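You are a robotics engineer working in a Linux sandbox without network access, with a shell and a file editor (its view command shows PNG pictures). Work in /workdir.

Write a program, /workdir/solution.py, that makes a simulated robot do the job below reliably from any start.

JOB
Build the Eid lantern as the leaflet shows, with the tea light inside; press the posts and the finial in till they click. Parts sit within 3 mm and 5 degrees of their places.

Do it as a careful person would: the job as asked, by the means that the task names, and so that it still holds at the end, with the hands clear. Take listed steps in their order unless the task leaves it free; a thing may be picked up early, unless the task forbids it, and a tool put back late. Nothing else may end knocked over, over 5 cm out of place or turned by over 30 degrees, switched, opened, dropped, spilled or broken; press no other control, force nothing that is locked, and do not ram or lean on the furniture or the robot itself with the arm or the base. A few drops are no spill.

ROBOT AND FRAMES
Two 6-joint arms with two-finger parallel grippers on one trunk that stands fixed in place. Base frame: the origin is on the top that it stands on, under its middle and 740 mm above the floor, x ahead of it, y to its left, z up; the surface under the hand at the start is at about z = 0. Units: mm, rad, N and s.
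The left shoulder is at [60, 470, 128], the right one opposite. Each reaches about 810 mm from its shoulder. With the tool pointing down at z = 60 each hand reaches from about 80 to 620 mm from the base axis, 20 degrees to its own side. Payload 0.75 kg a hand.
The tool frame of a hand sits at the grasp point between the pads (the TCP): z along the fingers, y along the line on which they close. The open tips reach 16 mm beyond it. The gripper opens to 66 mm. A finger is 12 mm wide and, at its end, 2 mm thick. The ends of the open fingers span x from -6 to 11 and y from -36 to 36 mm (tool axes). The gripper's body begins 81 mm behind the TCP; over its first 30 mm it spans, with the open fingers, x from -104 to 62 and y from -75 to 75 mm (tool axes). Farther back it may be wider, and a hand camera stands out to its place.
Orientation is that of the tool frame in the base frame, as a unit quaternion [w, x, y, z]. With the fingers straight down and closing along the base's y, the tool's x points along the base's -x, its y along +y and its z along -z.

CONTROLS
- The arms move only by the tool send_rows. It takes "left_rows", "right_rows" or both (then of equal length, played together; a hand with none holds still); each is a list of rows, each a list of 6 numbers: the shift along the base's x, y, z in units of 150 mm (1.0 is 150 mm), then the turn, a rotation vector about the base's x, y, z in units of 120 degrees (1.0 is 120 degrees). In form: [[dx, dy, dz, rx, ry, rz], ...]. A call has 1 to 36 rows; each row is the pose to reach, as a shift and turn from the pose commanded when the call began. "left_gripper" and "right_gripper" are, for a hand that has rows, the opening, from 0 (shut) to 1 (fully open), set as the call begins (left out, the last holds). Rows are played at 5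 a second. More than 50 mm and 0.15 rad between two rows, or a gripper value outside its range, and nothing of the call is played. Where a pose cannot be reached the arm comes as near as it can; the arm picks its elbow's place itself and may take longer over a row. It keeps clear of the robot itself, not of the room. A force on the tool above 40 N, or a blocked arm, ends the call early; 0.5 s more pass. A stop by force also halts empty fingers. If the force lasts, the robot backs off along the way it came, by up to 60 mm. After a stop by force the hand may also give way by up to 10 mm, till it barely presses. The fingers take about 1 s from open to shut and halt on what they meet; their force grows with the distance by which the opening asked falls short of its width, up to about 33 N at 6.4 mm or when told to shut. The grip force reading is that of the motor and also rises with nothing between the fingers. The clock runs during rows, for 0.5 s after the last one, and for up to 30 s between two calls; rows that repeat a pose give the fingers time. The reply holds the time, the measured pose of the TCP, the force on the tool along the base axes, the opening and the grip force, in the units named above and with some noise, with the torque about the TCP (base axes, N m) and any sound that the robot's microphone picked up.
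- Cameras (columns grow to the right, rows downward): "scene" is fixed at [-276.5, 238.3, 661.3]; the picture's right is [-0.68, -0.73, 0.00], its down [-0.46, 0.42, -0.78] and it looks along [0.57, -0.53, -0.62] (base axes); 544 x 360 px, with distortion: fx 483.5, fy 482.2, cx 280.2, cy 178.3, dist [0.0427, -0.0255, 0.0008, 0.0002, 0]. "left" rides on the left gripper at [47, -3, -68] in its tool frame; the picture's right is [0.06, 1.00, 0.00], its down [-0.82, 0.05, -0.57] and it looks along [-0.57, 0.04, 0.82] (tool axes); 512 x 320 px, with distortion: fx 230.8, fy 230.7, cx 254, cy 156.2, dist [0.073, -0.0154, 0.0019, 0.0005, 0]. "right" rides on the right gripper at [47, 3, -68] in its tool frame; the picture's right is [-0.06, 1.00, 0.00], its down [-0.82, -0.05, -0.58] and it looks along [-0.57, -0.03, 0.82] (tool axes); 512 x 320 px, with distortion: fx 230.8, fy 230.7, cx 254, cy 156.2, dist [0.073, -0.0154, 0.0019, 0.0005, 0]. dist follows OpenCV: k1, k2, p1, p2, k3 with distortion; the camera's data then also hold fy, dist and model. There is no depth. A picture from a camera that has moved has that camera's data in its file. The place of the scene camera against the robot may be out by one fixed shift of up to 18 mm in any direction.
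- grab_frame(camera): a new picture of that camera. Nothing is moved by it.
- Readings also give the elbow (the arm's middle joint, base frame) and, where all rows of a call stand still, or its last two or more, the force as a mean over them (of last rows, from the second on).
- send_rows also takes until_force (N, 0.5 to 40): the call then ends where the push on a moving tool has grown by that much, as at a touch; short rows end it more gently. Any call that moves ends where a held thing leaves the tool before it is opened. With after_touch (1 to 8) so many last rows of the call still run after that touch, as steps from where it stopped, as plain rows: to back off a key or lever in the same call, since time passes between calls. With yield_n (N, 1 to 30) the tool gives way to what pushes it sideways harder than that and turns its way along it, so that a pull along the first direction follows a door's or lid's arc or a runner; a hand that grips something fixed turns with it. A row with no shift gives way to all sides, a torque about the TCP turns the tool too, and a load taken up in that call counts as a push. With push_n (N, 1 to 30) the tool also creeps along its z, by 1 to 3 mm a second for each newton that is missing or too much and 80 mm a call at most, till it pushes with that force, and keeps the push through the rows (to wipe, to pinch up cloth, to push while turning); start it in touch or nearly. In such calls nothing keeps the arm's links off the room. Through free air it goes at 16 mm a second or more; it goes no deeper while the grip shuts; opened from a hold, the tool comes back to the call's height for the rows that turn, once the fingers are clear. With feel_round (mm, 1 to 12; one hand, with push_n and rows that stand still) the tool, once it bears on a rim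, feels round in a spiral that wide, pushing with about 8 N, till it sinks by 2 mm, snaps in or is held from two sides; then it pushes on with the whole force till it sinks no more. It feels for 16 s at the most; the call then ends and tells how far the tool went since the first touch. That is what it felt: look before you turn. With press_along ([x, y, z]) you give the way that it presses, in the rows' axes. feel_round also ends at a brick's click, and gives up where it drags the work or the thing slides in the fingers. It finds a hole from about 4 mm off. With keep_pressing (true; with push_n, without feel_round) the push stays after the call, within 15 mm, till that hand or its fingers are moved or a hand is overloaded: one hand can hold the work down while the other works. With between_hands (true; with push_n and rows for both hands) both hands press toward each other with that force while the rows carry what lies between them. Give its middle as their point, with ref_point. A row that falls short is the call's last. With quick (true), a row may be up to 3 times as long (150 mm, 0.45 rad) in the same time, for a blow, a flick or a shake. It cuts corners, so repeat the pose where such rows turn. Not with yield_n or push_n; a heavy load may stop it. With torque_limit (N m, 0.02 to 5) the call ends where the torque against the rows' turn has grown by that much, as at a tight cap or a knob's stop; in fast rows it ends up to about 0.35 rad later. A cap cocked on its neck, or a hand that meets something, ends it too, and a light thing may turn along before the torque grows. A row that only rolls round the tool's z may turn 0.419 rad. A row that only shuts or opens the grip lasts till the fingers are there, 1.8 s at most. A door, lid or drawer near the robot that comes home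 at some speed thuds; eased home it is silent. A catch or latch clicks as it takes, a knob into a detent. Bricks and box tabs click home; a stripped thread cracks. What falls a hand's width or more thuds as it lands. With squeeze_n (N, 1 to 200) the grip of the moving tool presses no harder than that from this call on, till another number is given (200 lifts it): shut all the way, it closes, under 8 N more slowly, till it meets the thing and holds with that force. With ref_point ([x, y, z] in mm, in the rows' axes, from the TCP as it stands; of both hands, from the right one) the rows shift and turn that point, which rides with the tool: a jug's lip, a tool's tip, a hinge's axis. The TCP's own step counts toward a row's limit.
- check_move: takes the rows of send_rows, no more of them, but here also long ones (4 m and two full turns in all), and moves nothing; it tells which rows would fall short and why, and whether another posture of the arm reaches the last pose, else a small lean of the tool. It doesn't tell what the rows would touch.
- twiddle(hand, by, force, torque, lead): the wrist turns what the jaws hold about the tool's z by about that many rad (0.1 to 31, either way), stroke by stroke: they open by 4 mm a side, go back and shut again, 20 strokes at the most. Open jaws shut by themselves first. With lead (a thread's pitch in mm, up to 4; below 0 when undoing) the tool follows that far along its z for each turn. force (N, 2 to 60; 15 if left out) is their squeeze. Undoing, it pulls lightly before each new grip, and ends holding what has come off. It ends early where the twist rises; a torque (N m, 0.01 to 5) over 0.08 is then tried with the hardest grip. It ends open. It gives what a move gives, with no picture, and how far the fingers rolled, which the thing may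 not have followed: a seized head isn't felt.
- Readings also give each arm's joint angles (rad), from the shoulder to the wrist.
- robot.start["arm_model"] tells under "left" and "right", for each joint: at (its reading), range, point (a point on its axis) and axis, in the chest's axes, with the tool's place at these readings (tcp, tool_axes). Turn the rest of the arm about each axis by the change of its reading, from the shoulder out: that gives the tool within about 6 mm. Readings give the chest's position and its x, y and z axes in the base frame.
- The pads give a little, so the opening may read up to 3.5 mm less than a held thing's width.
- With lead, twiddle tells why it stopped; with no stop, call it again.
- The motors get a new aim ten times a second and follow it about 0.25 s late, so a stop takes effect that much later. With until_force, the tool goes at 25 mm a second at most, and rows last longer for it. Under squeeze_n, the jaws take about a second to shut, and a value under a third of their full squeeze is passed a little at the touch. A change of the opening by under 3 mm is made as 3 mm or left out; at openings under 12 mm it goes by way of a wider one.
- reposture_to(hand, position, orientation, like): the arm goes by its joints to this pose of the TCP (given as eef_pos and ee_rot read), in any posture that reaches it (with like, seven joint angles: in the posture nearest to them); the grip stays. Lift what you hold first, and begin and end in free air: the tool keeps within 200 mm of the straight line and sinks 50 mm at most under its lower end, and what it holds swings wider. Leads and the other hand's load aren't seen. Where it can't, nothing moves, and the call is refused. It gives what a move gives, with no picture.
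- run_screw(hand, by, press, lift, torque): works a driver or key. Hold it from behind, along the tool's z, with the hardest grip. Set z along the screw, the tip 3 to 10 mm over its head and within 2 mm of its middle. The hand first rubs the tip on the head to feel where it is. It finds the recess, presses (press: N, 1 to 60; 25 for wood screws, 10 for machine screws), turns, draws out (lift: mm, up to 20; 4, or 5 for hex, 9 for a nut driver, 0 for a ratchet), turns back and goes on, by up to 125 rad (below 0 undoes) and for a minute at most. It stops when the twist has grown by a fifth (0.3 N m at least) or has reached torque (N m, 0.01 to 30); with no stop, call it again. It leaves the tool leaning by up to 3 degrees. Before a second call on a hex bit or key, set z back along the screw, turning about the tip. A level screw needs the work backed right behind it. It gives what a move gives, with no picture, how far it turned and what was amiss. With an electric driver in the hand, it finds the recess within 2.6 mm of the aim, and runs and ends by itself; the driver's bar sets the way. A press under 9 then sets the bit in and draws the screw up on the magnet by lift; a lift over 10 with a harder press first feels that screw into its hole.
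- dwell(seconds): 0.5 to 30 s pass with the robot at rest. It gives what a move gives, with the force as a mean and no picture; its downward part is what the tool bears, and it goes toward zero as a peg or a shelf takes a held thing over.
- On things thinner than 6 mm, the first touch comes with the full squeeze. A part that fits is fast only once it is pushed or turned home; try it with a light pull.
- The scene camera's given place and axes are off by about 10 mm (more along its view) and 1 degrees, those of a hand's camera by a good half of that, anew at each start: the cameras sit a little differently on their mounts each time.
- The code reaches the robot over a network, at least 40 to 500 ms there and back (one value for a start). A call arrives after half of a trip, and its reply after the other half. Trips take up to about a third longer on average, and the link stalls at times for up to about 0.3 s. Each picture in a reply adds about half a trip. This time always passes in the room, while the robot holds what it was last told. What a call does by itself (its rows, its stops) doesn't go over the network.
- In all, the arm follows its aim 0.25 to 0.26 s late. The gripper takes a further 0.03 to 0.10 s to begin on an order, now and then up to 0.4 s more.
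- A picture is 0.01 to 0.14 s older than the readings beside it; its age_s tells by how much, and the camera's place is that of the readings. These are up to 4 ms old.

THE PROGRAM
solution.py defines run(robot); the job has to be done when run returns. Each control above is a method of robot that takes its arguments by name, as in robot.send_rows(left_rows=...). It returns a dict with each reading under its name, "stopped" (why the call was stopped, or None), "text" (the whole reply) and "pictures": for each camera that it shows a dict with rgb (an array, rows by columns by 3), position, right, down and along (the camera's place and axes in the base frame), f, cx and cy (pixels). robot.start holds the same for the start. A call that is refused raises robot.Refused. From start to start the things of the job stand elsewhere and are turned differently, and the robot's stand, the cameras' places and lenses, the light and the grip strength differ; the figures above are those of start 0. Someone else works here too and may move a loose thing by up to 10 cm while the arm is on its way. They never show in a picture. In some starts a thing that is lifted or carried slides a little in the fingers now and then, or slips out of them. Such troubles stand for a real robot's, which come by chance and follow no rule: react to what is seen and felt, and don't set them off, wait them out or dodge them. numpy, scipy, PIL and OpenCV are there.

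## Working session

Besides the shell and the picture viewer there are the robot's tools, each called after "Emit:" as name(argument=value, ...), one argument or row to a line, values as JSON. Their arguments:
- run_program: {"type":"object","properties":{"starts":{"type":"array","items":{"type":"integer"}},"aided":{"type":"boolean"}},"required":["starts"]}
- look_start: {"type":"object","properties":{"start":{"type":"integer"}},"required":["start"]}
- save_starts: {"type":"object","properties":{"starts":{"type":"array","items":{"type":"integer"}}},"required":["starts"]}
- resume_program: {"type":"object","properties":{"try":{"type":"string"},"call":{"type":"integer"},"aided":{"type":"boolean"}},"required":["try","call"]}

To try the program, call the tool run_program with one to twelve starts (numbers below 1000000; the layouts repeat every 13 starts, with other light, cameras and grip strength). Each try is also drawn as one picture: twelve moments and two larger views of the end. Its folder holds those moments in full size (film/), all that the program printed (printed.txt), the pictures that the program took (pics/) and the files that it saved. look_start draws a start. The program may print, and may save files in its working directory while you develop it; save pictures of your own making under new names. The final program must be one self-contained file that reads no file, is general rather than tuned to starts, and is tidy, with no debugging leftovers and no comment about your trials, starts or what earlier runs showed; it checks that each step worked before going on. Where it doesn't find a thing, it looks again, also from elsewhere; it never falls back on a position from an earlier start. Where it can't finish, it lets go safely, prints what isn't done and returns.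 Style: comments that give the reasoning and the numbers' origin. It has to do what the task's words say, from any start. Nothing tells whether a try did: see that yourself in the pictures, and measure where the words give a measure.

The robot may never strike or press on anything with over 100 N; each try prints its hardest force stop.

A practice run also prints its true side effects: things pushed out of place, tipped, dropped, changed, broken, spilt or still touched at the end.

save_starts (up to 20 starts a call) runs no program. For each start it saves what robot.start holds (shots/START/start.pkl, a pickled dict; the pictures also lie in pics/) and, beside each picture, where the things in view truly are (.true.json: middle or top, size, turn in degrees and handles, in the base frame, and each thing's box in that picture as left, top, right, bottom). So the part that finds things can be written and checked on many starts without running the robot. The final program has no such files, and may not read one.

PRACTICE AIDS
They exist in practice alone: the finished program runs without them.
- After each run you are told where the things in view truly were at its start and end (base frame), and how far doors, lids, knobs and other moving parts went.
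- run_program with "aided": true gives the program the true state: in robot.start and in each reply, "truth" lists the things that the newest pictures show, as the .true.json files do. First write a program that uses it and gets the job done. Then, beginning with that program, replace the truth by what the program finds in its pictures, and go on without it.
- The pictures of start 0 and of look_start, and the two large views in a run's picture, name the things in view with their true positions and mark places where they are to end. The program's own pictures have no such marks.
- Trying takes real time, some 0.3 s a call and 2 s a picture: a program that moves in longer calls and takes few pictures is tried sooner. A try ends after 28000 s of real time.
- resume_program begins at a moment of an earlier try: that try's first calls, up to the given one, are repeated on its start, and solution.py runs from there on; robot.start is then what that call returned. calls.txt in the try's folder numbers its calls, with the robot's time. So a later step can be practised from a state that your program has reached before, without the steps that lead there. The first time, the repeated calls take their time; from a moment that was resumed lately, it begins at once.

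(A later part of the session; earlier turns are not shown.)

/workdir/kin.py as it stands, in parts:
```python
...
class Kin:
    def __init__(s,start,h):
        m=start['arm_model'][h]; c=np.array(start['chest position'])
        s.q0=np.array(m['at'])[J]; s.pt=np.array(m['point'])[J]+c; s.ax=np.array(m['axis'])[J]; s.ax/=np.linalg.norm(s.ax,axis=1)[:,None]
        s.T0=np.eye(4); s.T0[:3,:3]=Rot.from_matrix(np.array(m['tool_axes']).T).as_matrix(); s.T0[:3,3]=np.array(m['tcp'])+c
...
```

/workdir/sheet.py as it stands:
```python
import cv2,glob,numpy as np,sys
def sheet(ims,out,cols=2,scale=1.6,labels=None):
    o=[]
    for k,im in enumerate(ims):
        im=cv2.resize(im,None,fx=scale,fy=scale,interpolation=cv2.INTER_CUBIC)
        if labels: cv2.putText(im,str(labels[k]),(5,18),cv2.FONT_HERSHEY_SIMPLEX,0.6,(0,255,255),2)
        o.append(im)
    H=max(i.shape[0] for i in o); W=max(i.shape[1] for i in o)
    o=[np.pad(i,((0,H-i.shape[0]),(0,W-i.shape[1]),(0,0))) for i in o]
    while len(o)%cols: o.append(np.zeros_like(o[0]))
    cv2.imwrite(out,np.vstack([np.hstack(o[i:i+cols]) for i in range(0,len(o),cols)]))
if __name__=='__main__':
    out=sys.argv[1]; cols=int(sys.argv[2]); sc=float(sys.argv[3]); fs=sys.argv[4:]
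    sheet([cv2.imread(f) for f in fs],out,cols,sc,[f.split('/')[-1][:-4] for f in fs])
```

View /workdir/tmp/a.png

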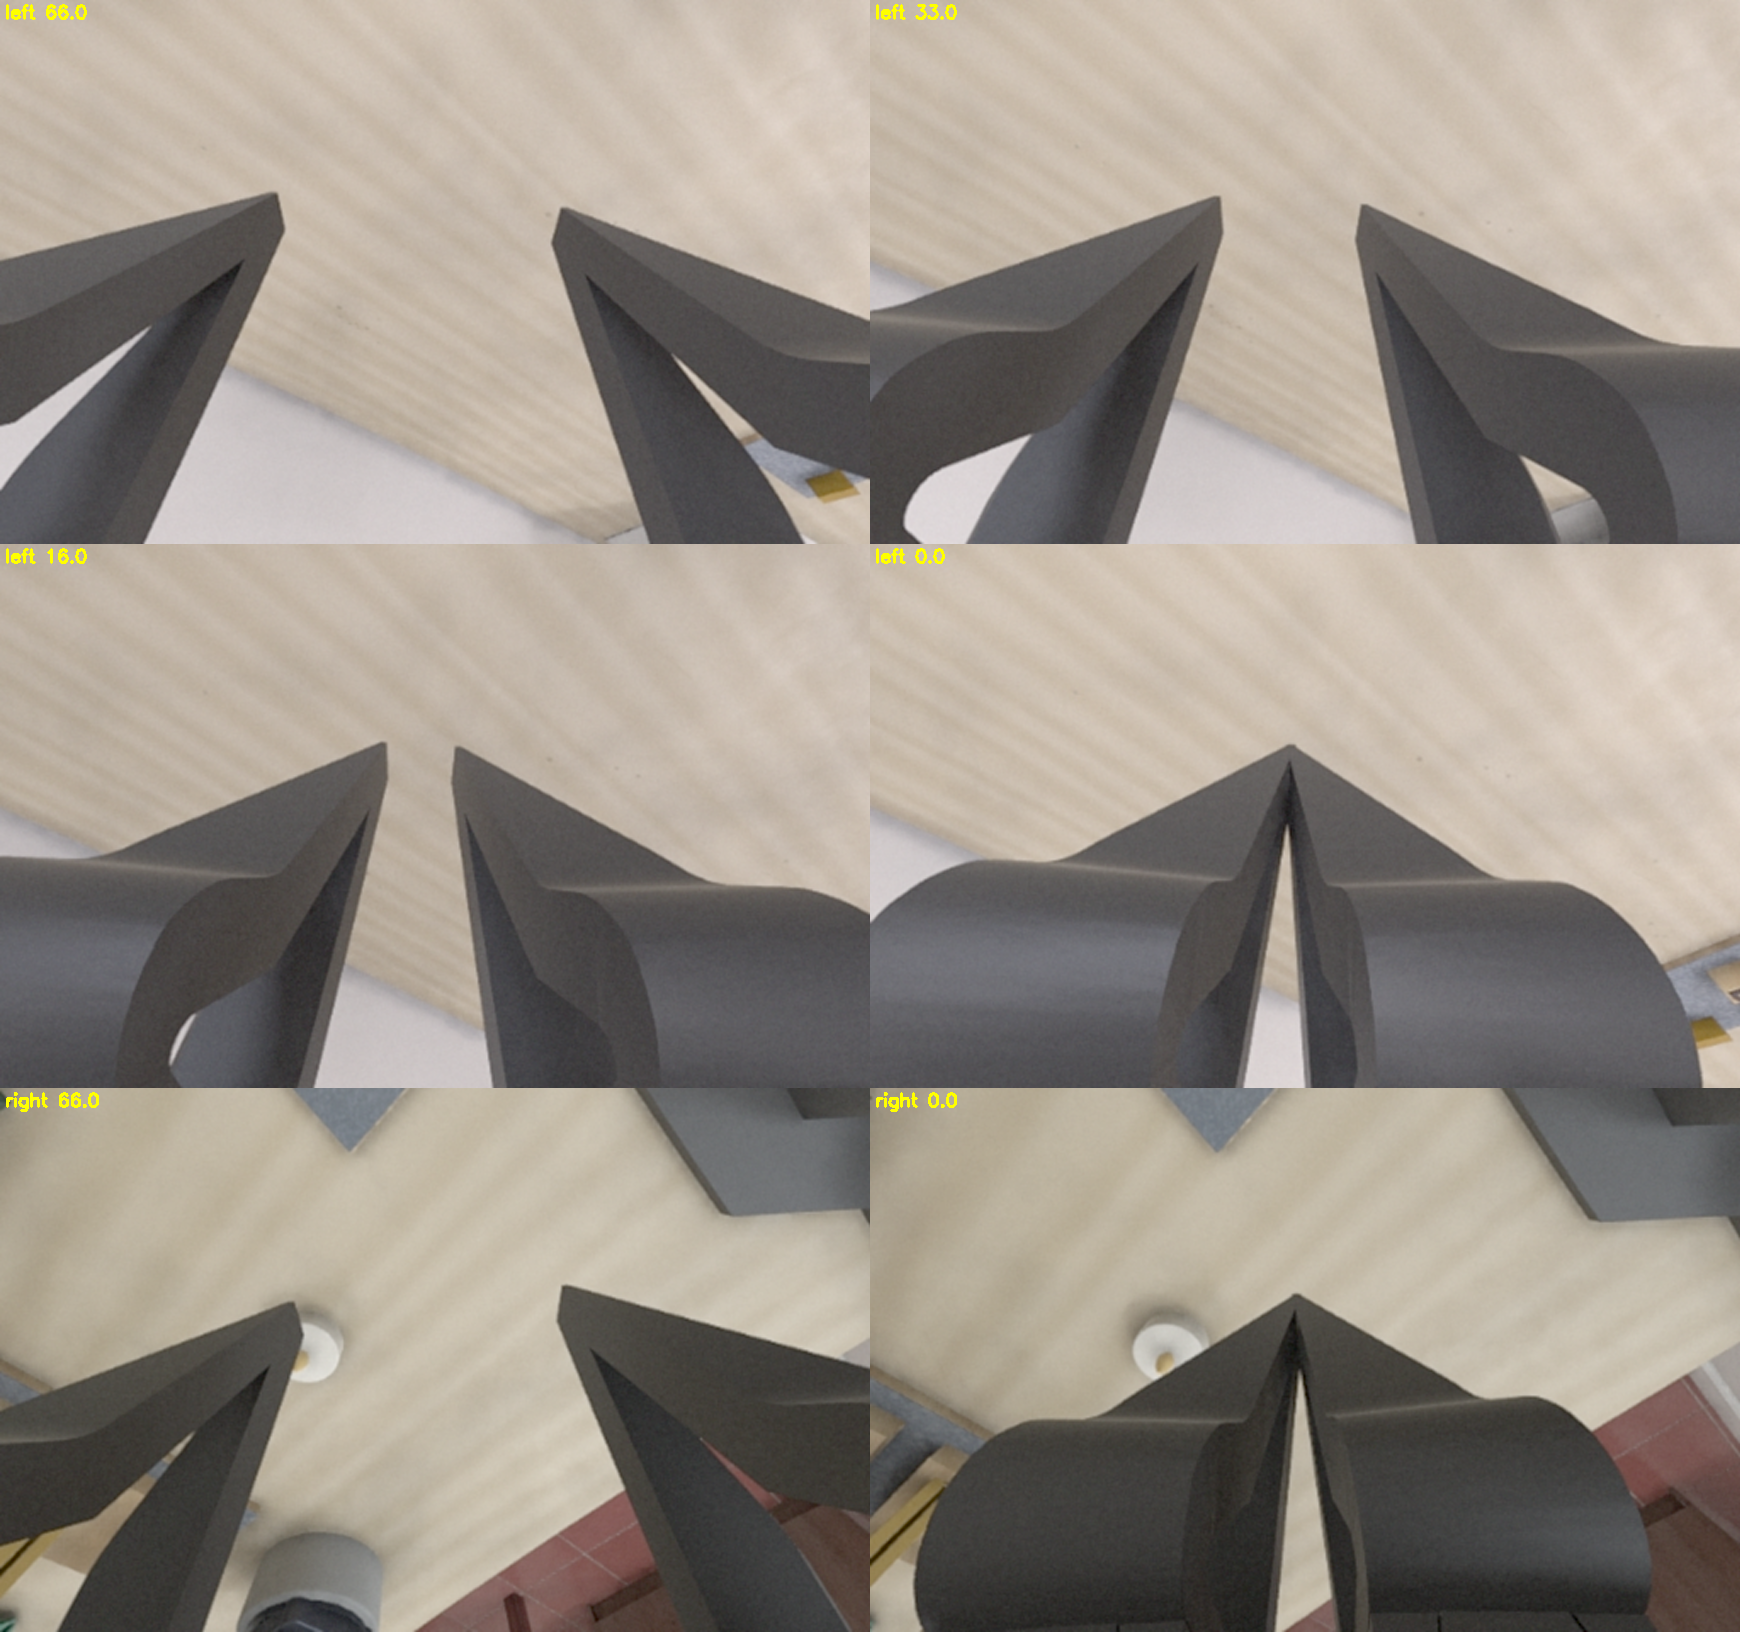

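```bash
cd /workdir; mkdir -p src; cat > src/a_head.py <<'EOF'
import cv2
import numpy as np
from scipy.spatial import ConvexHull
from scipy.spatial.transform import Rotation


# ---------------------------------------------------------------- rigid motions (4 x 4, mm and rad)

X, Y, Z = np.eye(3)
DEG = np.pi / 180


def pose(R=None, p=(0, 0, 0)):
    T = np.eye(4)
    if R is not None:
        T[:3, :3] = R
    T[:3, 3] = p
    return T


def shift(x=0.0, y=0.0, z=0.0):
    return pose(p=(x, y, z))


def turn(rotvec):
    return pose(cv2.Rodrigues(np.array(rotvec, float))[0])


def flat(x, y, yaw, z=0.0):
    """An upright pose."""
    return shift(x, y, z) @ turn(Z * yaw)


def nudge(v):
    """The pose for six numbers: a shift and a rotation vector."""
    return pose(turn(v[3:6])[:3, :3], v[:3])


def six(T):
    return np.r_[T[:3, 3], Rotation.from_matrix(T[:3, :3]).as_rotvec()]


def inv(T):
    return pose(T[:3, :3].T, -T[:3, :3].T @ T[:3, 3])


def apply(T, points):
    return np.asarray(points, float) @ T[:3, :3].T + T[:3, 3]


def unit(v):
    return v / np.maximum(np.linalg.norm(v, axis=-1, keepdims=True), 1e-12)


def wrap(angle, period=2 * np.pi):
    return (angle + period / 2) % period - period / 2


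def yaw_of(T):
    return np.arctan2(T[1, 0] - T[0, 1], T[0, 0] + T[1, 1])


def tilt_of(T):
    return np.arccos(np.clip(T[2, 2], -1, 1))


def gap(A, B):
    """The shift and the rotation vector, in the outer frame's axes, that take pose A to pose B."""
    return np.r_[B[:3, 3] - A[:3, 3], Rotation.from_matrix(B[:3, :3] @ A[:3, :3].T).as_rotvec()]


def moved(T, v):
    """The reverse of gap()."""
    return pose(turn(v[3:])[:3, :3] @ T[:3, :3], T[:3, 3] + v[:3])
EOF
cat > src/b_vision.py <<'EOF'


# ---------------------------------------------------------------- pictures and colours

# Colours as (log R/G, log B/G) in a picture balanced on the table top, with how far they stray
# between light and shade. Hue survives shading far better than brightness does.
TABLE_HUE = np.array([0.10, -0.215])
COLOURS = {
    "gold": ((0.25, -0.85), (0.13, 0.27)),
    "green": ((-0.52, -0.20), (0.20, 0.16)),
    "purple": ((0.42, 0.70), (0.20, 0.28)),
    "felt": ((-0.07, 0.13), (0.07, 0.11)),
    "wood": ((0.25, -0.33), (0.10, 0.15)),
    "white": ((0.01, -0.04), (0.045, 0.075)),
    "black": ((0.01, -0.02), (0.15, 0.2)),
    "any": ((0.0, 0.0), (1e3, 1e3)),
}
COLOUR_NAMES = list(COLOURS)
HUE_MEAN = np.array([COLOURS[n][0] for n in COLOUR_NAMES])
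HUE_SPREAD = np.array([COLOURS[n][1] for n in COLOUR_NAMES])


def hue(rgb):
    """Log colour ratios; the offset of 4 grey levels keeps the grain of dark pixels from ruling."""
    logs = np.log(rgb + 4.0)
    return np.stack([logs[..., 0] - logs[..., 1], logs[..., 2] - logs[..., 1]], -1)


def likeness(rgb, colour):
    """0 to 1: how well pixels fit a colour (an index, or an array of them that broadcasts)."""
    like = np.exp(-0.5 * (((hue(rgb) - HUE_MEAN[colour]) / HUE_SPREAD[colour]) ** 2).sum(-1))
    dark = np.clip((95 - rgb.max(-1)) / 35, 0, 1)
    return np.where(colour == COLOUR_NAMES.index("black"), like * dark, like)


def table_gains(pictures):
    """Channel gains that give the table top, the commonest bright warm hue, its standard colour."""
    pixels = np.vstack([cv2.blur(rgb, (5, 5))[:110:3, ::3].reshape(-1, 3) for rgb in pictures]).astype(float)
    hues = hue(pixels)
    near = (pixels[:, 1] > 80) & (np.abs(hues - TABLE_HUE) < (0.17, 0.15)).all(1)
    if near.sum() < 200:
        return np.ones(3)
    centre = np.median(hues[near], 0)
    for _ in range(6):
        inner = near & (np.abs(hues - centre) < 0.06).all(1)
        if inner.sum() > 50:
            centre = hues[inner].mean(0)
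    red, blue = np.exp(TABLE_HUE - centre)
    return np.array([red, 1, blue]) * np.clip(150 / np.median(pixels[near, 1]), 0.7, 1.4)


class Picture:
    """One picture with its lens. `read` is the camera's pose as the robot gives it."""

    def __init__(self, data, gains=1.0):
        self.rgb = (data["rgb"] * gains).astype(np.float32)
        self.size = np.array(self.rgb.shape[1::-1])
        self.focal = np.array([data["f"], data.get("fy", data["f"])])
        self.centre = np.array([data["cx"], data["cy"]])
        self.dist = np.array(data.get("dist", np.zeros(5)), float)
        axes = np.array([data["right"], data["down"], data["along"]]).T
        self.read = pose(Rotation.from_matrix(axes).as_matrix(), data["position"])
        self._maps = {}

    def project(self, points):
        """Camera-frame points to pixels. Far outside the view the lens polynomial is held still."""
        xy = points[..., :2] / np.maximum(points[..., 2:], 1.0)
        x, y = xy[..., 0], xy[..., 1]
        r2 = np.minimum(x * x + y * y, 2.5)
        k1, k2, p1, p2, k3 = self.dist
        radial = 1 + r2 * (k1 + r2 * (k2 + r2 * k3))
        xs, ys = np.clip(x, -2, 2), np.clip(y, -2, 2)
        bent = np.stack([x * radial + 2 * p1 * xs * ys + p2 * (r2 + 2 * xs * xs),
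                         y * radial + p1 * (r2 + 2 * ys * ys) + 2 * p2 * xs * ys], -1)
        return bent * self.focal + self.centre

    def rays(self, pixels):
        """Pixels to camera-frame directions with z = 1."""
        K = np.array([[self.focal[0], 0, self.centre[0]], [0, self.focal[1], self.centre[1]], [0, 0, 1]])
        xy = cv2.undistortPoints(np.array(pixels, float).reshape(-1, 1, 2), K, self.dist)[:, 0]
        return np.c_[xy, np.ones(len(xy))]

    def inside(self, pixels, margin=0):
        return ((pixels >= margin) & (pixels <= self.size - 1 - margin)).all(-1)

    def sample(self, pixels, image=None):
        image = self.rgb if image is None else image
        grid = pixels.reshape(pixels.shape[0], -1, 2).astype(np.float32)
        out = cv2.remap(image, grid, None, cv2.INTER_LINEAR, borderMode=cv2.BORDER_REPLICATE)
        return out.reshape(pixels.shape[:-1] + image.shape[2:])

    def map(self, colour):
        """The likeness of every pixel to a named colour."""
        if colour not in self._maps:
            smooth = cv2.GaussianBlur(self.rgb, (0, 0), 0.8)
            self._maps[colour] = likeness(smooth, COLOUR_NAMES.index(colour)).astype(np.float32)
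        return self._maps[colour]


# ---------------------------------------------------------------- shapes: edges to look for, solids that hide

class Shape:
    """A rigid thing. Each edge has two sides, each a face's (normal, way into the face, colour)."""

    def __init__(self):
        self.edges, self.solids, self.corners = [], [], np.zeros((0, 3))
        self._table = None

    def solid(self, points):
        """A convex block that hides what lies behind it."""
        points = np.array(points, float)
        self.solids.append((np.unique(ConvexHull(points).equations.round(4), axis=0), points))
        self.corners = np.vstack([self.corners, points])
        return self

    def mesh(self, faces, creases=False):
        """Edges from (corners, colour) faces, anticlockwise from outside. An edge between two faces of
        one colour counts only where it is an outline, unless `creases` says that shading shows it."""
        sides = {}
        for corners, colour in faces:
            corners = np.array(corners, float)
            normal = unit(np.cross(corners - corners[0], np.roll(corners, -1, 0) - corners[0]).sum(0))
            for a, b in zip(corners, np.roll(corners, -1, 0)):
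                key = tuple(sorted([tuple(a.round(3)), tuple(b.round(3))]))
                sides.setdefault(key, []).append((normal, unit(np.cross(normal, b - a)), colour))
        for (a, b), both in sides.items():
            if len(both) == 2 and a != b:
                self.edges.append((a, b, both[0], both[1], creases or both[0][2] != both[1][2]))
        return self

    def stack(self, rings, colours, hides=True, creases=False):
        """A body through rings of corners, from the bottom up. `colours` names the bottom, each band
        and the top; a bottom or top named None is left open, so that its rim is not looked for."""
        rings = [np.array(r, float) for r in rings]
        faces = [(rings[0][::-1], colours[0]), (rings[-1], colours[-1])]
        for low, high, colour in zip(rings, rings[1:], colours[1:]):
            n = len(low)
            faces += [([low[i], low[(i + 1) % n], high[(i + 1) % n], high[i]], colour) for i in range(n)]
            if hides and abs(high - low)[:, 2].max() > 0:
                self.solid(np.vstack([low, high]))
        return self.mesh([f for f in faces if f[1]], creases)

    def line(self, a, b, normal, way, colour, other="any"):
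        """A border on a flat face: `colour` lies on the side that `way` points to."""
        normal, way = np.array(normal, float), np.array(way, float)
        self.edges.append((a, b, (normal, way, colour), (normal, -way, other), True))
        return self

    def table(self):
        if self._table is None:
            t = {"a": [e[0] for e in self.edges], "b": [e[1] for e in self.edges],
                 "normal": [(e[2][0], e[3][0]) for e in self.edges],
                 "way": [(e[2][1], e[3][1]) for e in self.edges],
                 "colour": [[COLOUR_NAMES.index(side[2]) for side in e[2:4]] for e in self.edges],
                 "crease": [e[4] for e in self.edges]}
            self._table = {k: np.array(v) for k, v in t.items()}
        return self._table

    def hides(self, eye, points, margin):
        """Which points (own frame) lie behind this shape, grown by `margin` mm, as seen from `eye`."""
        hidden = np.zeros(len(points), bool)
        ray = points - eye
        for planes, _ in self.solids:
            height = planes[:, :3] @ eye + planes[:, 3] - margin
            rate = ray @ planes[:, :3].T
            t = -height / np.where(np.abs(rate) < 1e-9, 1e-9, rate)
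            enter = np.where(rate < 0, t, 0).max(1)
            hidden |= enter < np.where(rate >= 0, t, 1).min(1).clip(max=1)
        return hidden


def square(half, z, half_y=None, at=(0, 0)):
    half_y = half if half_y is None else half_y
    return [(at[0] + sx * half, at[1] + sy * half_y, z) for sx, sy in ((-1, -1), (1, -1), (1, 1), (-1, 1))]


def circle(radius, z, n=24):
    angles = np.arange(n) * 2 * np.pi / n
    radius *= 1 + (1 - np.cos(np.pi / n)) / 2  # corners outside by as much as the flats are inside
    return np.c_[radius * np.cos(angles), radius * np.sin(angles), np.full(n, float(z))]


class Marks:
    """Points on the edges of one shape that show in one picture, some 3 px apart."""

    def __init__(self, picture, shape, T, others, step=3.0):
        t = shape.table()
        eye = inv(T)[:3, 3]
        sight = unit(eye - (t["a"] + t["b"]) / 2)
        facing = np.einsum("ejk,ek->ej", t["normal"], sight)
        shows = facing > 0
        both = shows.all(1)
        edge = np.flatnonzero(shows.any(1) & (~both | t["crease"]))
        ends = picture.project(apply(T, np.stack([t["a"][edge], t["b"][edge]])))
        count = np.clip(np.linalg.norm(ends[1] - ends[0], axis=1) / step + 0.5, 1, 70).astype(int)
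        along = np.concatenate([(np.arange(n) + 0.5) / n for n in count] or [[]])[:, None]
        edge = np.repeat(edge, count)
        side = np.where(both, 0, shows[:, 1])[edge]
        points = t["a"][edge] * (1 - along) + t["b"][edge] * along
        seen = apply(T, points)
        pixel = picture.project(seen)
        tangent = unit(picture.project(apply(T, points + 0.1 * unit(t["b"] - t["a"])[edge])) - pixel)
        normal = tangent[:, ::-1] * (1, -1)
        inward = picture.project(apply(T, points + 0.1 * t["way"][edge, side])) - pixel
        normal *= np.where((normal * inward).sum(1) > 0, -1, 1)[:, None]
        keep = (seen[:, 2] > 15) & picture.inside(pixel, 3) & ~shape.hides(eye, points, -0.25)
        # An edge is left out within 3 px of a nearer thing, whose own outline would be taken for it.
        for other, U in others:
            if keep.any():
                to_other = inv(U)
                depth = max(np.linalg.norm(apply(U, other.corners), axis=1).min(), 40)
                nearer = seen[keep] - 4 * unit(seen[keep])
                keep[keep] = ~other.hides(to_other[:3, 3], apply(to_other, nearer), 3 * depth / picture.focal[0])
        self.picture, self.points, self.pixel = picture, points[keep], pixel[keep]
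        self.normal, self.edge = normal[keep], edge[keep]
        self.inner = t["colour"][edge, side][keep]
        self.outer = np.where(both[edge], t["colour"][edge, 1], COLOUR_NAMES.index("any"))[keep]

    def search(self, reach):
        """Along each mark's normal, rate every half pixel as a step from its inner to its outer colour."""
        self.steps = np.arange(-reach - 2, reach + 2.01, 0.5)
        if not len(self.points):
            self.rating = self.peak = np.zeros((0, len(self.steps) - 8))
            self.steps = self.steps[4:-4]
            return self
        line = self.pixel[:, None] + self.steps[None, :, None] * self.normal[:, None]
        aside = (self.normal[:, ::-1] * (1, -1))[:, None]
        profile = sum(self.picture.sample(line + k * aside) for k in (-1, 0, 1)) / 3
        slope = np.linalg.norm(profile[:, 3:] + profile[:, 2:-1] - profile[:, 1:-2] - profile[:, :-3], axis=2)
        slope = (slope[:, 1:] + slope[:, :-1]) / 4
        before, here, after = slope[:, 1:-3], slope[:, 2:-2], slope[:, 3:-1]
        near, far = profile[:, :-8], profile[:, 8:]
        inner, outer = self.inner[:, None], self.outer[:, None]
        fits = np.sqrt(likeness(near, inner) * likeness(far, outer))
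        ends = np.where(inner == outer, 1, 1 - 0.8 * likeness(far, inner))
        self.steps = self.steps[4:-4]
        # 8 grey levels per pixel is well above the grain and below the faintest real edge.
        self.rating = here ** 2 / (here ** 2 + 8.0 ** 2) * fits * ends * self.picture.inside(line[:, 4:-4], 2)
        self.rating *= (here >= before) & (here > after)
        self.peak = self.steps + 0.25 * (after - before) / np.maximum(2 * here - before - after, 1e-6)
        return self

    def offsets(self, T):
        return ((self.picture.project(apply(T, self.points)) - self.pixel) * self.normal).sum(1)

    def choose(self, T, width):
        """For each mark the best rated step near where pose T puts it: its place and its weight."""
        if not len(self.points):
            return np.zeros(0), np.zeros(0)
        weight = self.rating / (1 + ((self.peak - self.offsets(T)[:, None]) / width) ** 2) ** 2
        best = weight.argmax(1)
        rows = np.arange(len(best))
        return self.peak[rows, best], weight[rows, best]


class Fit:
    """Moves parameters till the edges of shapes lie on the edges in pictures.

    `scene(x)` lists (picture, shape, pose in the camera's frame, whether to fit it); things in one
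    picture hide each other. `spread` is how far each parameter is expected to lie from `prior`.
    After the fit, `found[i]` is the share of item i's marks with a matching edge, `count[i]` the
    number of its marks, and `cov` the covariance of `x`.
    """

    PIXEL_SIGMA = 0.6  # generous, since the errors of neighbouring marks are not independent

    def __init__(self, scene, start, spread, reaches=(8, 4, 2), prior=None):
        x = np.array(start, float)
        prior = x.copy() if prior is None else np.array(prior, float)
        spread = np.array(spread, float)
        stiff = np.linalg.inv(spread) if spread.ndim == 2 else np.diag(spread ** -2.0)
        delta = np.minimum(np.diag(stiff) ** -0.5 * 0.01, 1e-3)
        for reach in reaches:
            items = scene(x)
            self.marks = {i: Marks(pic, shape, T, [(o[1], o[2]) for j, o in enumerate(items)
                                                   if j != i and o[0] is pic and o[1].solids]).search(reach)
                          for i, (pic, shape, T, wanted) in enumerate(items) if wanted}
            now = self._offsets(items)
            slopes = np.stack([(self._offsets(scene(x + d)) - now) / d.sum() for d in np.diag(delta)], 1)
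            for width in np.array([0.8, 0.6, 0.45, 0.35]) * reach:
                chosen = [m.choose(items[i][2], max(width, 0.8)) for i, m in self.marks.items()]
                goal, weight = (np.concatenate(c) for c in zip(*chosen))
                weighted = slopes.T * weight / max(self.PIXEL_SIGMA, 0.15 * reach) ** 2
                self.cov = np.linalg.inv(weighted @ slopes + stiff)
                x = x + self.cov @ (weighted @ (goal - self._offsets(items)) + stiff @ (prior - x))
                items = scene(x)
        self.x, self.items, self.found, self.count = x, items, {}, {}
        for i, m in self.marks.items():
            self.count[i] = len(m.points)
            self.found[i] = (m.choose(items[i][2], 1.5)[1] > 0.15).sum() / max(len(m.points), 1)

    def _offsets(self, items):
        return np.concatenate([m.offsets(items[i][2]) for i, m in self.marks.items()])
EOF
cat > dev.py <<'EOF'
import glob, pickle, sys, json
for f in sorted(glob.glob('/workdir/src/*.py')):
    exec(compile(open(f).read(), f, 'exec'))
np.set_printoptions(precision=2, suppress=True, linewidth=200)
from sheet import sheet
def qmat(q): return Rotation.from_quat([q[1],q[2],q[3],q[0]]).as_matrix()
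def draw(fit, pic, scale=3, crop=None, gamma=0.75):
    im=(255*np.clip(pic.rgb/255,0,1)**gamma).astype(np.uint8)[:,:,::-1]
    im=cv2.resize(im,None,fx=scale,fy=scale,interpolation=cv2.INTER_CUBIC)
    for i,m in fit.marks.items():
        if m.picture is not pic or not len(m.points): continue
        T=fit.items[i][2]
        g,w=m.choose(T,1.5); uv=pic.project(apply(T,m.points))
        for p,ww in zip(uv,w):
            c=tuple(int(v) for v in ((p+0.5)*scale-0.5)*16)
            cv2.circle(im,c,16,(0,255,0) if ww>0.15 else (0,0,255),-1,cv2.LINE_AA,4)
    if crop is not None:
        x0,y0,x1,y1=[int(c*scale) for c in crop]; im=im[y0:y1,x0:x1]
    return im
def resid(fit):
    out=[]
    for i,m in fit.marks.items():
        T=fit.items[i][2]; g,w=m.choose(T,1.5); r=g-m.offsets(T); k=w>0.15
        out.append(r[k])
    r=np.concatenate(out); return float(np.sqrt(np.mean(r**2))) if len(r) else 0
EOF
cat > m_finger.py <<'EOF'
from dev import *
s,log,pics=pickle.load(open('runs/005_start0/log.pkl','rb'))
def P(i):
    tag,l,g=pics[i]; h=l[1]; return Picture(g['pictures'][h]), pose(qmat(l[4][h+'_ee_rot']),l[4][h+'_eef_pos'])
# rough triangulation from hand-picked pixels (left hand, openings 66 and 16 / 33)
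p0,T0=P(0); M=inv(T0)@p0.read
print(M)
def tri(obs,sign):
    A=[];b=[]
    for uv,o in obs:
        d=unit(M[:3,:3]@p0.rays([np.array(uv)/1.7])[0]); c=M[:3,3]-sign*o/2*Y
        N=np.eye(3)-np.outer(d,d); A.append(N); b.append(N@c)
    return np.linalg.lstsq(np.vstack(A),np.concatenate(b),rcond=None)[0]
print('tipA',tri([((276,192),66),((1220-870,196),33),((385,742-544),16)],-1), tri([((562,207),66),((1362-870,204),33),((456,746-544),16)],1))
print('tipB',tri([((285,230),66),((1223-870,233),33),((388,779-544),16)],-1), tri([((552,243),66),((1356-870,241),33),((452,782-544),16)],1))
print('vee',tri([((243,260),66),((1197-870,264),33),((368,812-544),16)],-1), tri([((586,275),66),((1377-870,272),33),((466,815-544),16)],1))
print('knee inner',tri([((1060-870,328),33),((274,875-544),16),((1235-870,882-544),0)],-1))
print('knee outer',tri([((112,853-544),16),((1072-870,857-544),0)],-1),tri([((1650-870,340),33),((700,877-544),16),((1490-870,876-544),0)],1))
EOF
python3 m_finger.py
```

```text
[[  0.06  -0.82  -0.57  48.18]
 [  1.     0.05   0.03  -2.77]
 [ -0.    -0.58   0.82 -69.7 ]
 [  0.     0.     0.     1.  ]]
tipA [ 7.47 -3.15 14.89] [ 7.61 -2.61 14.38]
tipB [-2.33 -2.69 14.52] [-2.21 -2.71 14.04]
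vee [ 0.64 -5.06 -3.43] [ 0.81 -0.79 -3.43]
knee inner [ 20.08  -7.85 -42.05]
knee outer [ 21.08 -23.31 -40.67] [ 19.3   19.02 -39.04]
```

```bash
cd /workdir; cat > geofit.py <<'EOF'
from dev import *
def geofit(groups, build, g0, gspread, iters=(4,3,2,2,2), verbose=True):
    """groups: list of dict(scene=lambda x,shapes: items, x=, prior=, spread=); build(g)->shapes"""
    g=np.array(g0,float); g0=g.copy(); gs=np.array(gspread,float); n=len(g)
    for reach in iters:
        S=build(g); SD=[build(g+d) for d in np.eye(n)*0.05]
        H=np.diag(gs**-2.); b=H@(g0-g); rs=[]
        for G in groups:
            f=Fit(lambda x:G['scene'](x,S),G['x'],G['spread'],reaches=G.pop('first',None) or (reach,),prior=G['prior']); G['x']=f.x; G['fit']=f
            items=f.items; now=f._offsets(items)
            ch=[m.choose(items[i][2],0.9) for i,m in f.marks.items()]
            goal,w=(np.concatenate(c) for c in zip(*ch))
            Jx=np.stack([(f._offsets(G['scene'](f.x+d,S))-now)/1e-4 for d in np.eye(len(f.x))*1e-4],1)
            Jg=[]
            for S2 in SD:
                it2=G['scene'](f.x,S2); o=[]
                for i,m in f.marks.items():
                    t=items[i][1].table(); t2=it2[i][1].table(); a,bb=t['a'][m.edge],t['b'][m.edge]
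                    al=(np.linalg.norm(m.points-a,axis=1)/np.linalg.norm(bb-a,axis=1))[:,None]
                    a2,b2=t2['a'][m.edge],t2['b'][m.edge]
                    sw=(np.linalg.norm(a2-a,axis=1)>np.linalg.norm(b2-a,axis=1))[:,None]
                    a2,b2=np.where(sw,b2,a2),np.where(sw,a2,b2)
                    o.append(((m.picture.project(apply(it2[i][2],a2*(1-al)+b2*al))-m.pixel)*m.normal).sum(1))
                Jg.append((np.concatenate(o)-now)/0.05)
            Jg=np.stack(Jg,1); W=w/0.36; r=goal-now; Px=np.diag(np.array(G['spread'],float)**-2.)
            Hxx=(Jx.T*W)@Jx+Px; Hxg=(Jx.T*W)@Jg; bx=(Jx.T*W)@r+Px@(G['prior']-f.x)
            H+=(Jg.T*W)@Jg-Hxg.T@np.linalg.solve(Hxx,Hxg); b+=(Jg.T*W)@r-Hxg.T@np.linalg.solve(Hxx,bx)
            rs.append(resid(f))
        g=g+np.linalg.solve(H,b)
        if verbose: print(g,'rms %.2f'%np.mean(rs))
    print('sd',np.sqrt(np.diag(np.linalg.inv(H))))
    return g
EOF
cat > m_finger.py <<'EOF'
from geofit import *
s,log,pics=pickle.load(open('runs/005_start0/log.pkl','rb'))
def build(g):
    xa,xb,zt,th,xa2,xb2,yi,yo,yi2,y0=g; out=[]
    for sg in (1,-1):
        S=Shape(); f=np.array([1,sg,1.])
        A,B,Ao,Bo=[f*p for p in ((xa,y0,zt),(xb,y0,zt),(xa,th,zt),(xb,th,zt))]
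        C,D=f*(xa2,yo,-35),f*(xb2,yi,-35)
        S.line(Ao,C,(1,0,-.3),-sg*Y,'black'); S.line(B,D,(0,-sg,-.3),X,'black'); S.line(A,B,(0,-sg,-.3),-Z,'black'); 
        out.append(S)
    return out
groups=[]
def group(pl,M):
    def scene(x,S):
        C=inv(M@nudge(x)); it=[]
        for k,(p,o) in enumerate(pl):
            o=o+(x[6+k] if o<65.9 else 0)
            it+=[(p,S[0],C@shift(0,o/2),True),(p,S[1],C@shift(0,-o/2),True)]
        return it
    n=6+len(pl)
    return dict(scene=scene,x=np.zeros(n),prior=np.zeros(n),spread=[4]*3+[.01]*3+[.3]*len(pl),first=(30,20,12,6,3),M=M,pl=pl)
for h,idx in (('left',range(5)),('right',range(6,11))):
    pl=[(Picture(pics[i][2]['pictures'][h]),66*o) for i,o in zip(idx,(1,.75,.5,.25,.1))]
    r=pics[idx[0]][1][4]; M=inv(pose(qmat(r[h+'_ee_rot']),r[h+'_eef_pos']))@pl[0][0].read
    groups.append(group(pl,M))
for i in range(1,20):
    d=pickle.load(open(f'shots/{i}/start.pkl','rb'))
    for h in ('left','right'):
        p=Picture(d['pictures'][h]); M=inv(pose(qmat(d[h+'_ee_rot']),d[h+'_eef_pos']))@p.read
        groups.append(group([(p,66)],M))
g=geofit(groups,build,[7.5,-2.3,14.5,1.5,19,-13,4.5,19.5,0,0],[3]*8+[.01,.5],iters=(4,4,4,3,2,2,2))
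for G in groups[:24]: print(G['M'][:3,3],G['x'][:3],G['x'][3:6]/DEG,G['x'][6:],round(resid(G['fit']),2),np.round(list(G['fit'].found.values()),2), np.sqrt(np.diag(G['fit'].cov))[:3])
print(np.std([G['x'][:6] for G in groups],0)*[1,1,1,57,57,57])
sheet([draw(groups[k]['fit'],groups[k]['pl'][j][0],2) for k,j in ((0,0),(0,3),(1,1),(21,0))],'tmp/a.png',2,0.8)
EOF
time python3 m_finger.py
```

```text
[  8.31  -0.42  16.2    0.54  18.84 -16.43   4.4   21.9    0.    -0.36] rms 0.59
[  8.58  -0.06  15.02   0.93  18.68 -17.99   4.57  22.42   0.    -0.38] rms 0.46
[  8.95  -0.62  13.43   1.51  18.64 -18.26   4.65  22.58  -0.    -0.23] rms 0.20
[  9.09  -0.74  12.94   1.58  18.64 -18.28   4.67  22.56   0.    -0.22] rms 0.17
[  9.1   -0.75  12.91   1.58  18.64 -18.29   4.67  22.57  -0.    -0.22] rms 0.12
[  9.1   -0.76  12.9    1.57  18.64 -18.29   4.67  22.57  -0.    -0.22] rms 0.11
[  9.1   -0.76  12.9    1.57  18.64 -18.29   4.67  22.57  -0.    -0.22] rms 0.11
sd [0.6  0.6  0.65 0.17 0.6  0.65 0.12 0.34 0.01 0.08]
[ 48.18  -2.77 -69.7 ] [ 3.38 -0.38 -1.71] [-0.1  -0.21 -0.02] [ 0.    0.56  0.15 -0.26 -0.3 ] 0.13 [1. 1. 1. 1. 1. 1. 1. 1. 1. 1.] [0.07 0.04 0.07]
[ 47.74   2.61 -68.12] [ 1.35  0.29 -8.2 ] [0.3  0.03 0.2 ] [ 0.    0.58  0.16  0.74 -0.27] 0.13 [1.   1.   1.   1.   1.   1.   1.   1.   0.92 1.  ] [0.09 0.06 0.09]
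[ 46.85  -1.94 -69.31] [ 1.75 -1.04 -7.72] [-0.19  0.47  0.41] [0.] 0.11 [1.   0.98] [0.25 0.1  0.1 ]
[ 47.14   2.89 -68.48] [2.15 2.93 7.85] [ 0.03 -0.41 -0.44] [0.] 0.13 [1. 1.] [0.13 0.09 0.06]
[ 47.48  -1.83 -69.57] [5.6  1.79 4.39] [0.54 0.4  0.09] [0.] 0.08 [1. 1.] [0.16 0.09 0.07]
[ 47.36   2.7  -68.77] [ 4.29  1.07 -2.35] [-0.13 -0.07  0.51] [0.] 0.09 [1.   0.98] [0.2  0.09 0.08]
[ 46.24  -2.44 -69.28] [-4.03 -3.23 -8.89] [-0.84  0.53  0.28] [0.] 0.09 [1. 1.] [0.25 0.1  0.1 ]
[ 46.99   2.96 -68.6 ] [ 2.05  0.88 -2.92] [ 0.36  0.38 -0.24] [0.] 0.1 [1. 1.] [0.2  0.09 0.08]
[ 47.77  -3.68 -69.71] [ 0.66 -1.29  2.12] [0.65 0.68 0.1 ] [0.] 0.12 [1. 1.] [0.18 0.1  0.07]
[ 46.64   2.82 -68.68] [ 1.64 -5.47 15.65] [-0.55 -0.2  -0.2 ] [0.] 0.11 [1. 1.] [0.14 0.09 0.06]
[ 46.8   -3.34 -69.23] [-4.38 -2.29 -8.24] [-0.06  1.04 -0.44] [0.] 0.14 [1.   0.98] [0.27 0.11 0.11]
[ 46.83   2.98 -68.49] [ 0.97  5.63 -1.21] [-0.16  0.41  0.15] [0.] 0.08 [1. 1.] [0.17 0.09 0.08]
[ 47.42  -3.59 -69.4 ] [  3.72  -1.75 -11.74] [-0.3   0.81 -0.5 ] [0.] 0.08 [1.   0.99] [0.29 0.12 0.11]
[ 46.8    3.28 -68.58] [-0.57  0.92 -8.36] [-0.44  0.47 -0.87] [0.] 0.08 [1. 1.] [0.24 0.1  0.09]
[ 46.07  -3.08 -69.31] [-0.77 -1.41 -6.85] [-0.11  0.07  0.03] [0.] 0.17 [1.   0.98] [0.23 0.1  0.09]
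[ 47.1    3.06 -68.56] [2.97 3.77 3.18] [-0.11 -0.53  0.41] [0.] 0.12 [0.98 1.  ] [0.16 0.1  0.07]
[ 48.21  -2.59 -69.39] [-0.31 -1.71  3.65] [-0.06  0.21  0.12] [0.] 0.18 [0.99 0.99] [0.19 0.1  0.08]
[ 47.     2.54 -68.48] [-0.97 -6.92  7.  ] [ 0.33 -0.14  0.27] [0.] 0.16 [0.99 1.  ] [0.19 0.09 0.07]
[ 46.09  -2.66 -69.3 ] [ 2.32 -2.52 -1.44] [0.14 0.35 0.  ] [0.] 0.07 [1. 1.] [0.2  0.09 0.08]
[ 47.34   3.08 -68.78] [-5.07  2.65  9.09] [ 0.07 -0.52  0.12] [0.] 0.1 [1. 1.] [0.14 0.09 0.06]
[ 47.35  -2.22 -69.19] [ 0.74 -4.92 -3.  ] [-0.81  0.59 -0.01] [0.] 0.11 [1.   0.97] [0.23 0.1  0.08]
[ 45.84   2.39 -66.71] [  0.47   1.46 -17.87] [ 0.11 -0.27  0.05] [0.] 0.13 [0.99 1.  ] [0.3  0.12 0.11]
[ 48.12  -3.34 -69.26] [-0.02 -5.22  0.68] [-0.15  0.74 -0.15] [0.] 0.08 [1. 1.] [0.21 0.09 0.08]
[ 46.83   2.54 -68.49] [ 3.11  4.4  -1.39] [-0.29 -0.19  0.51] [0.] 0.18 [0.98 1.  ] [0.19 0.1  0.08]
[2.79 3.17 7.29 0.36 0.39 0.29]
real	0m8.302s
user	0m8.010s
sys	0m0.315s
```

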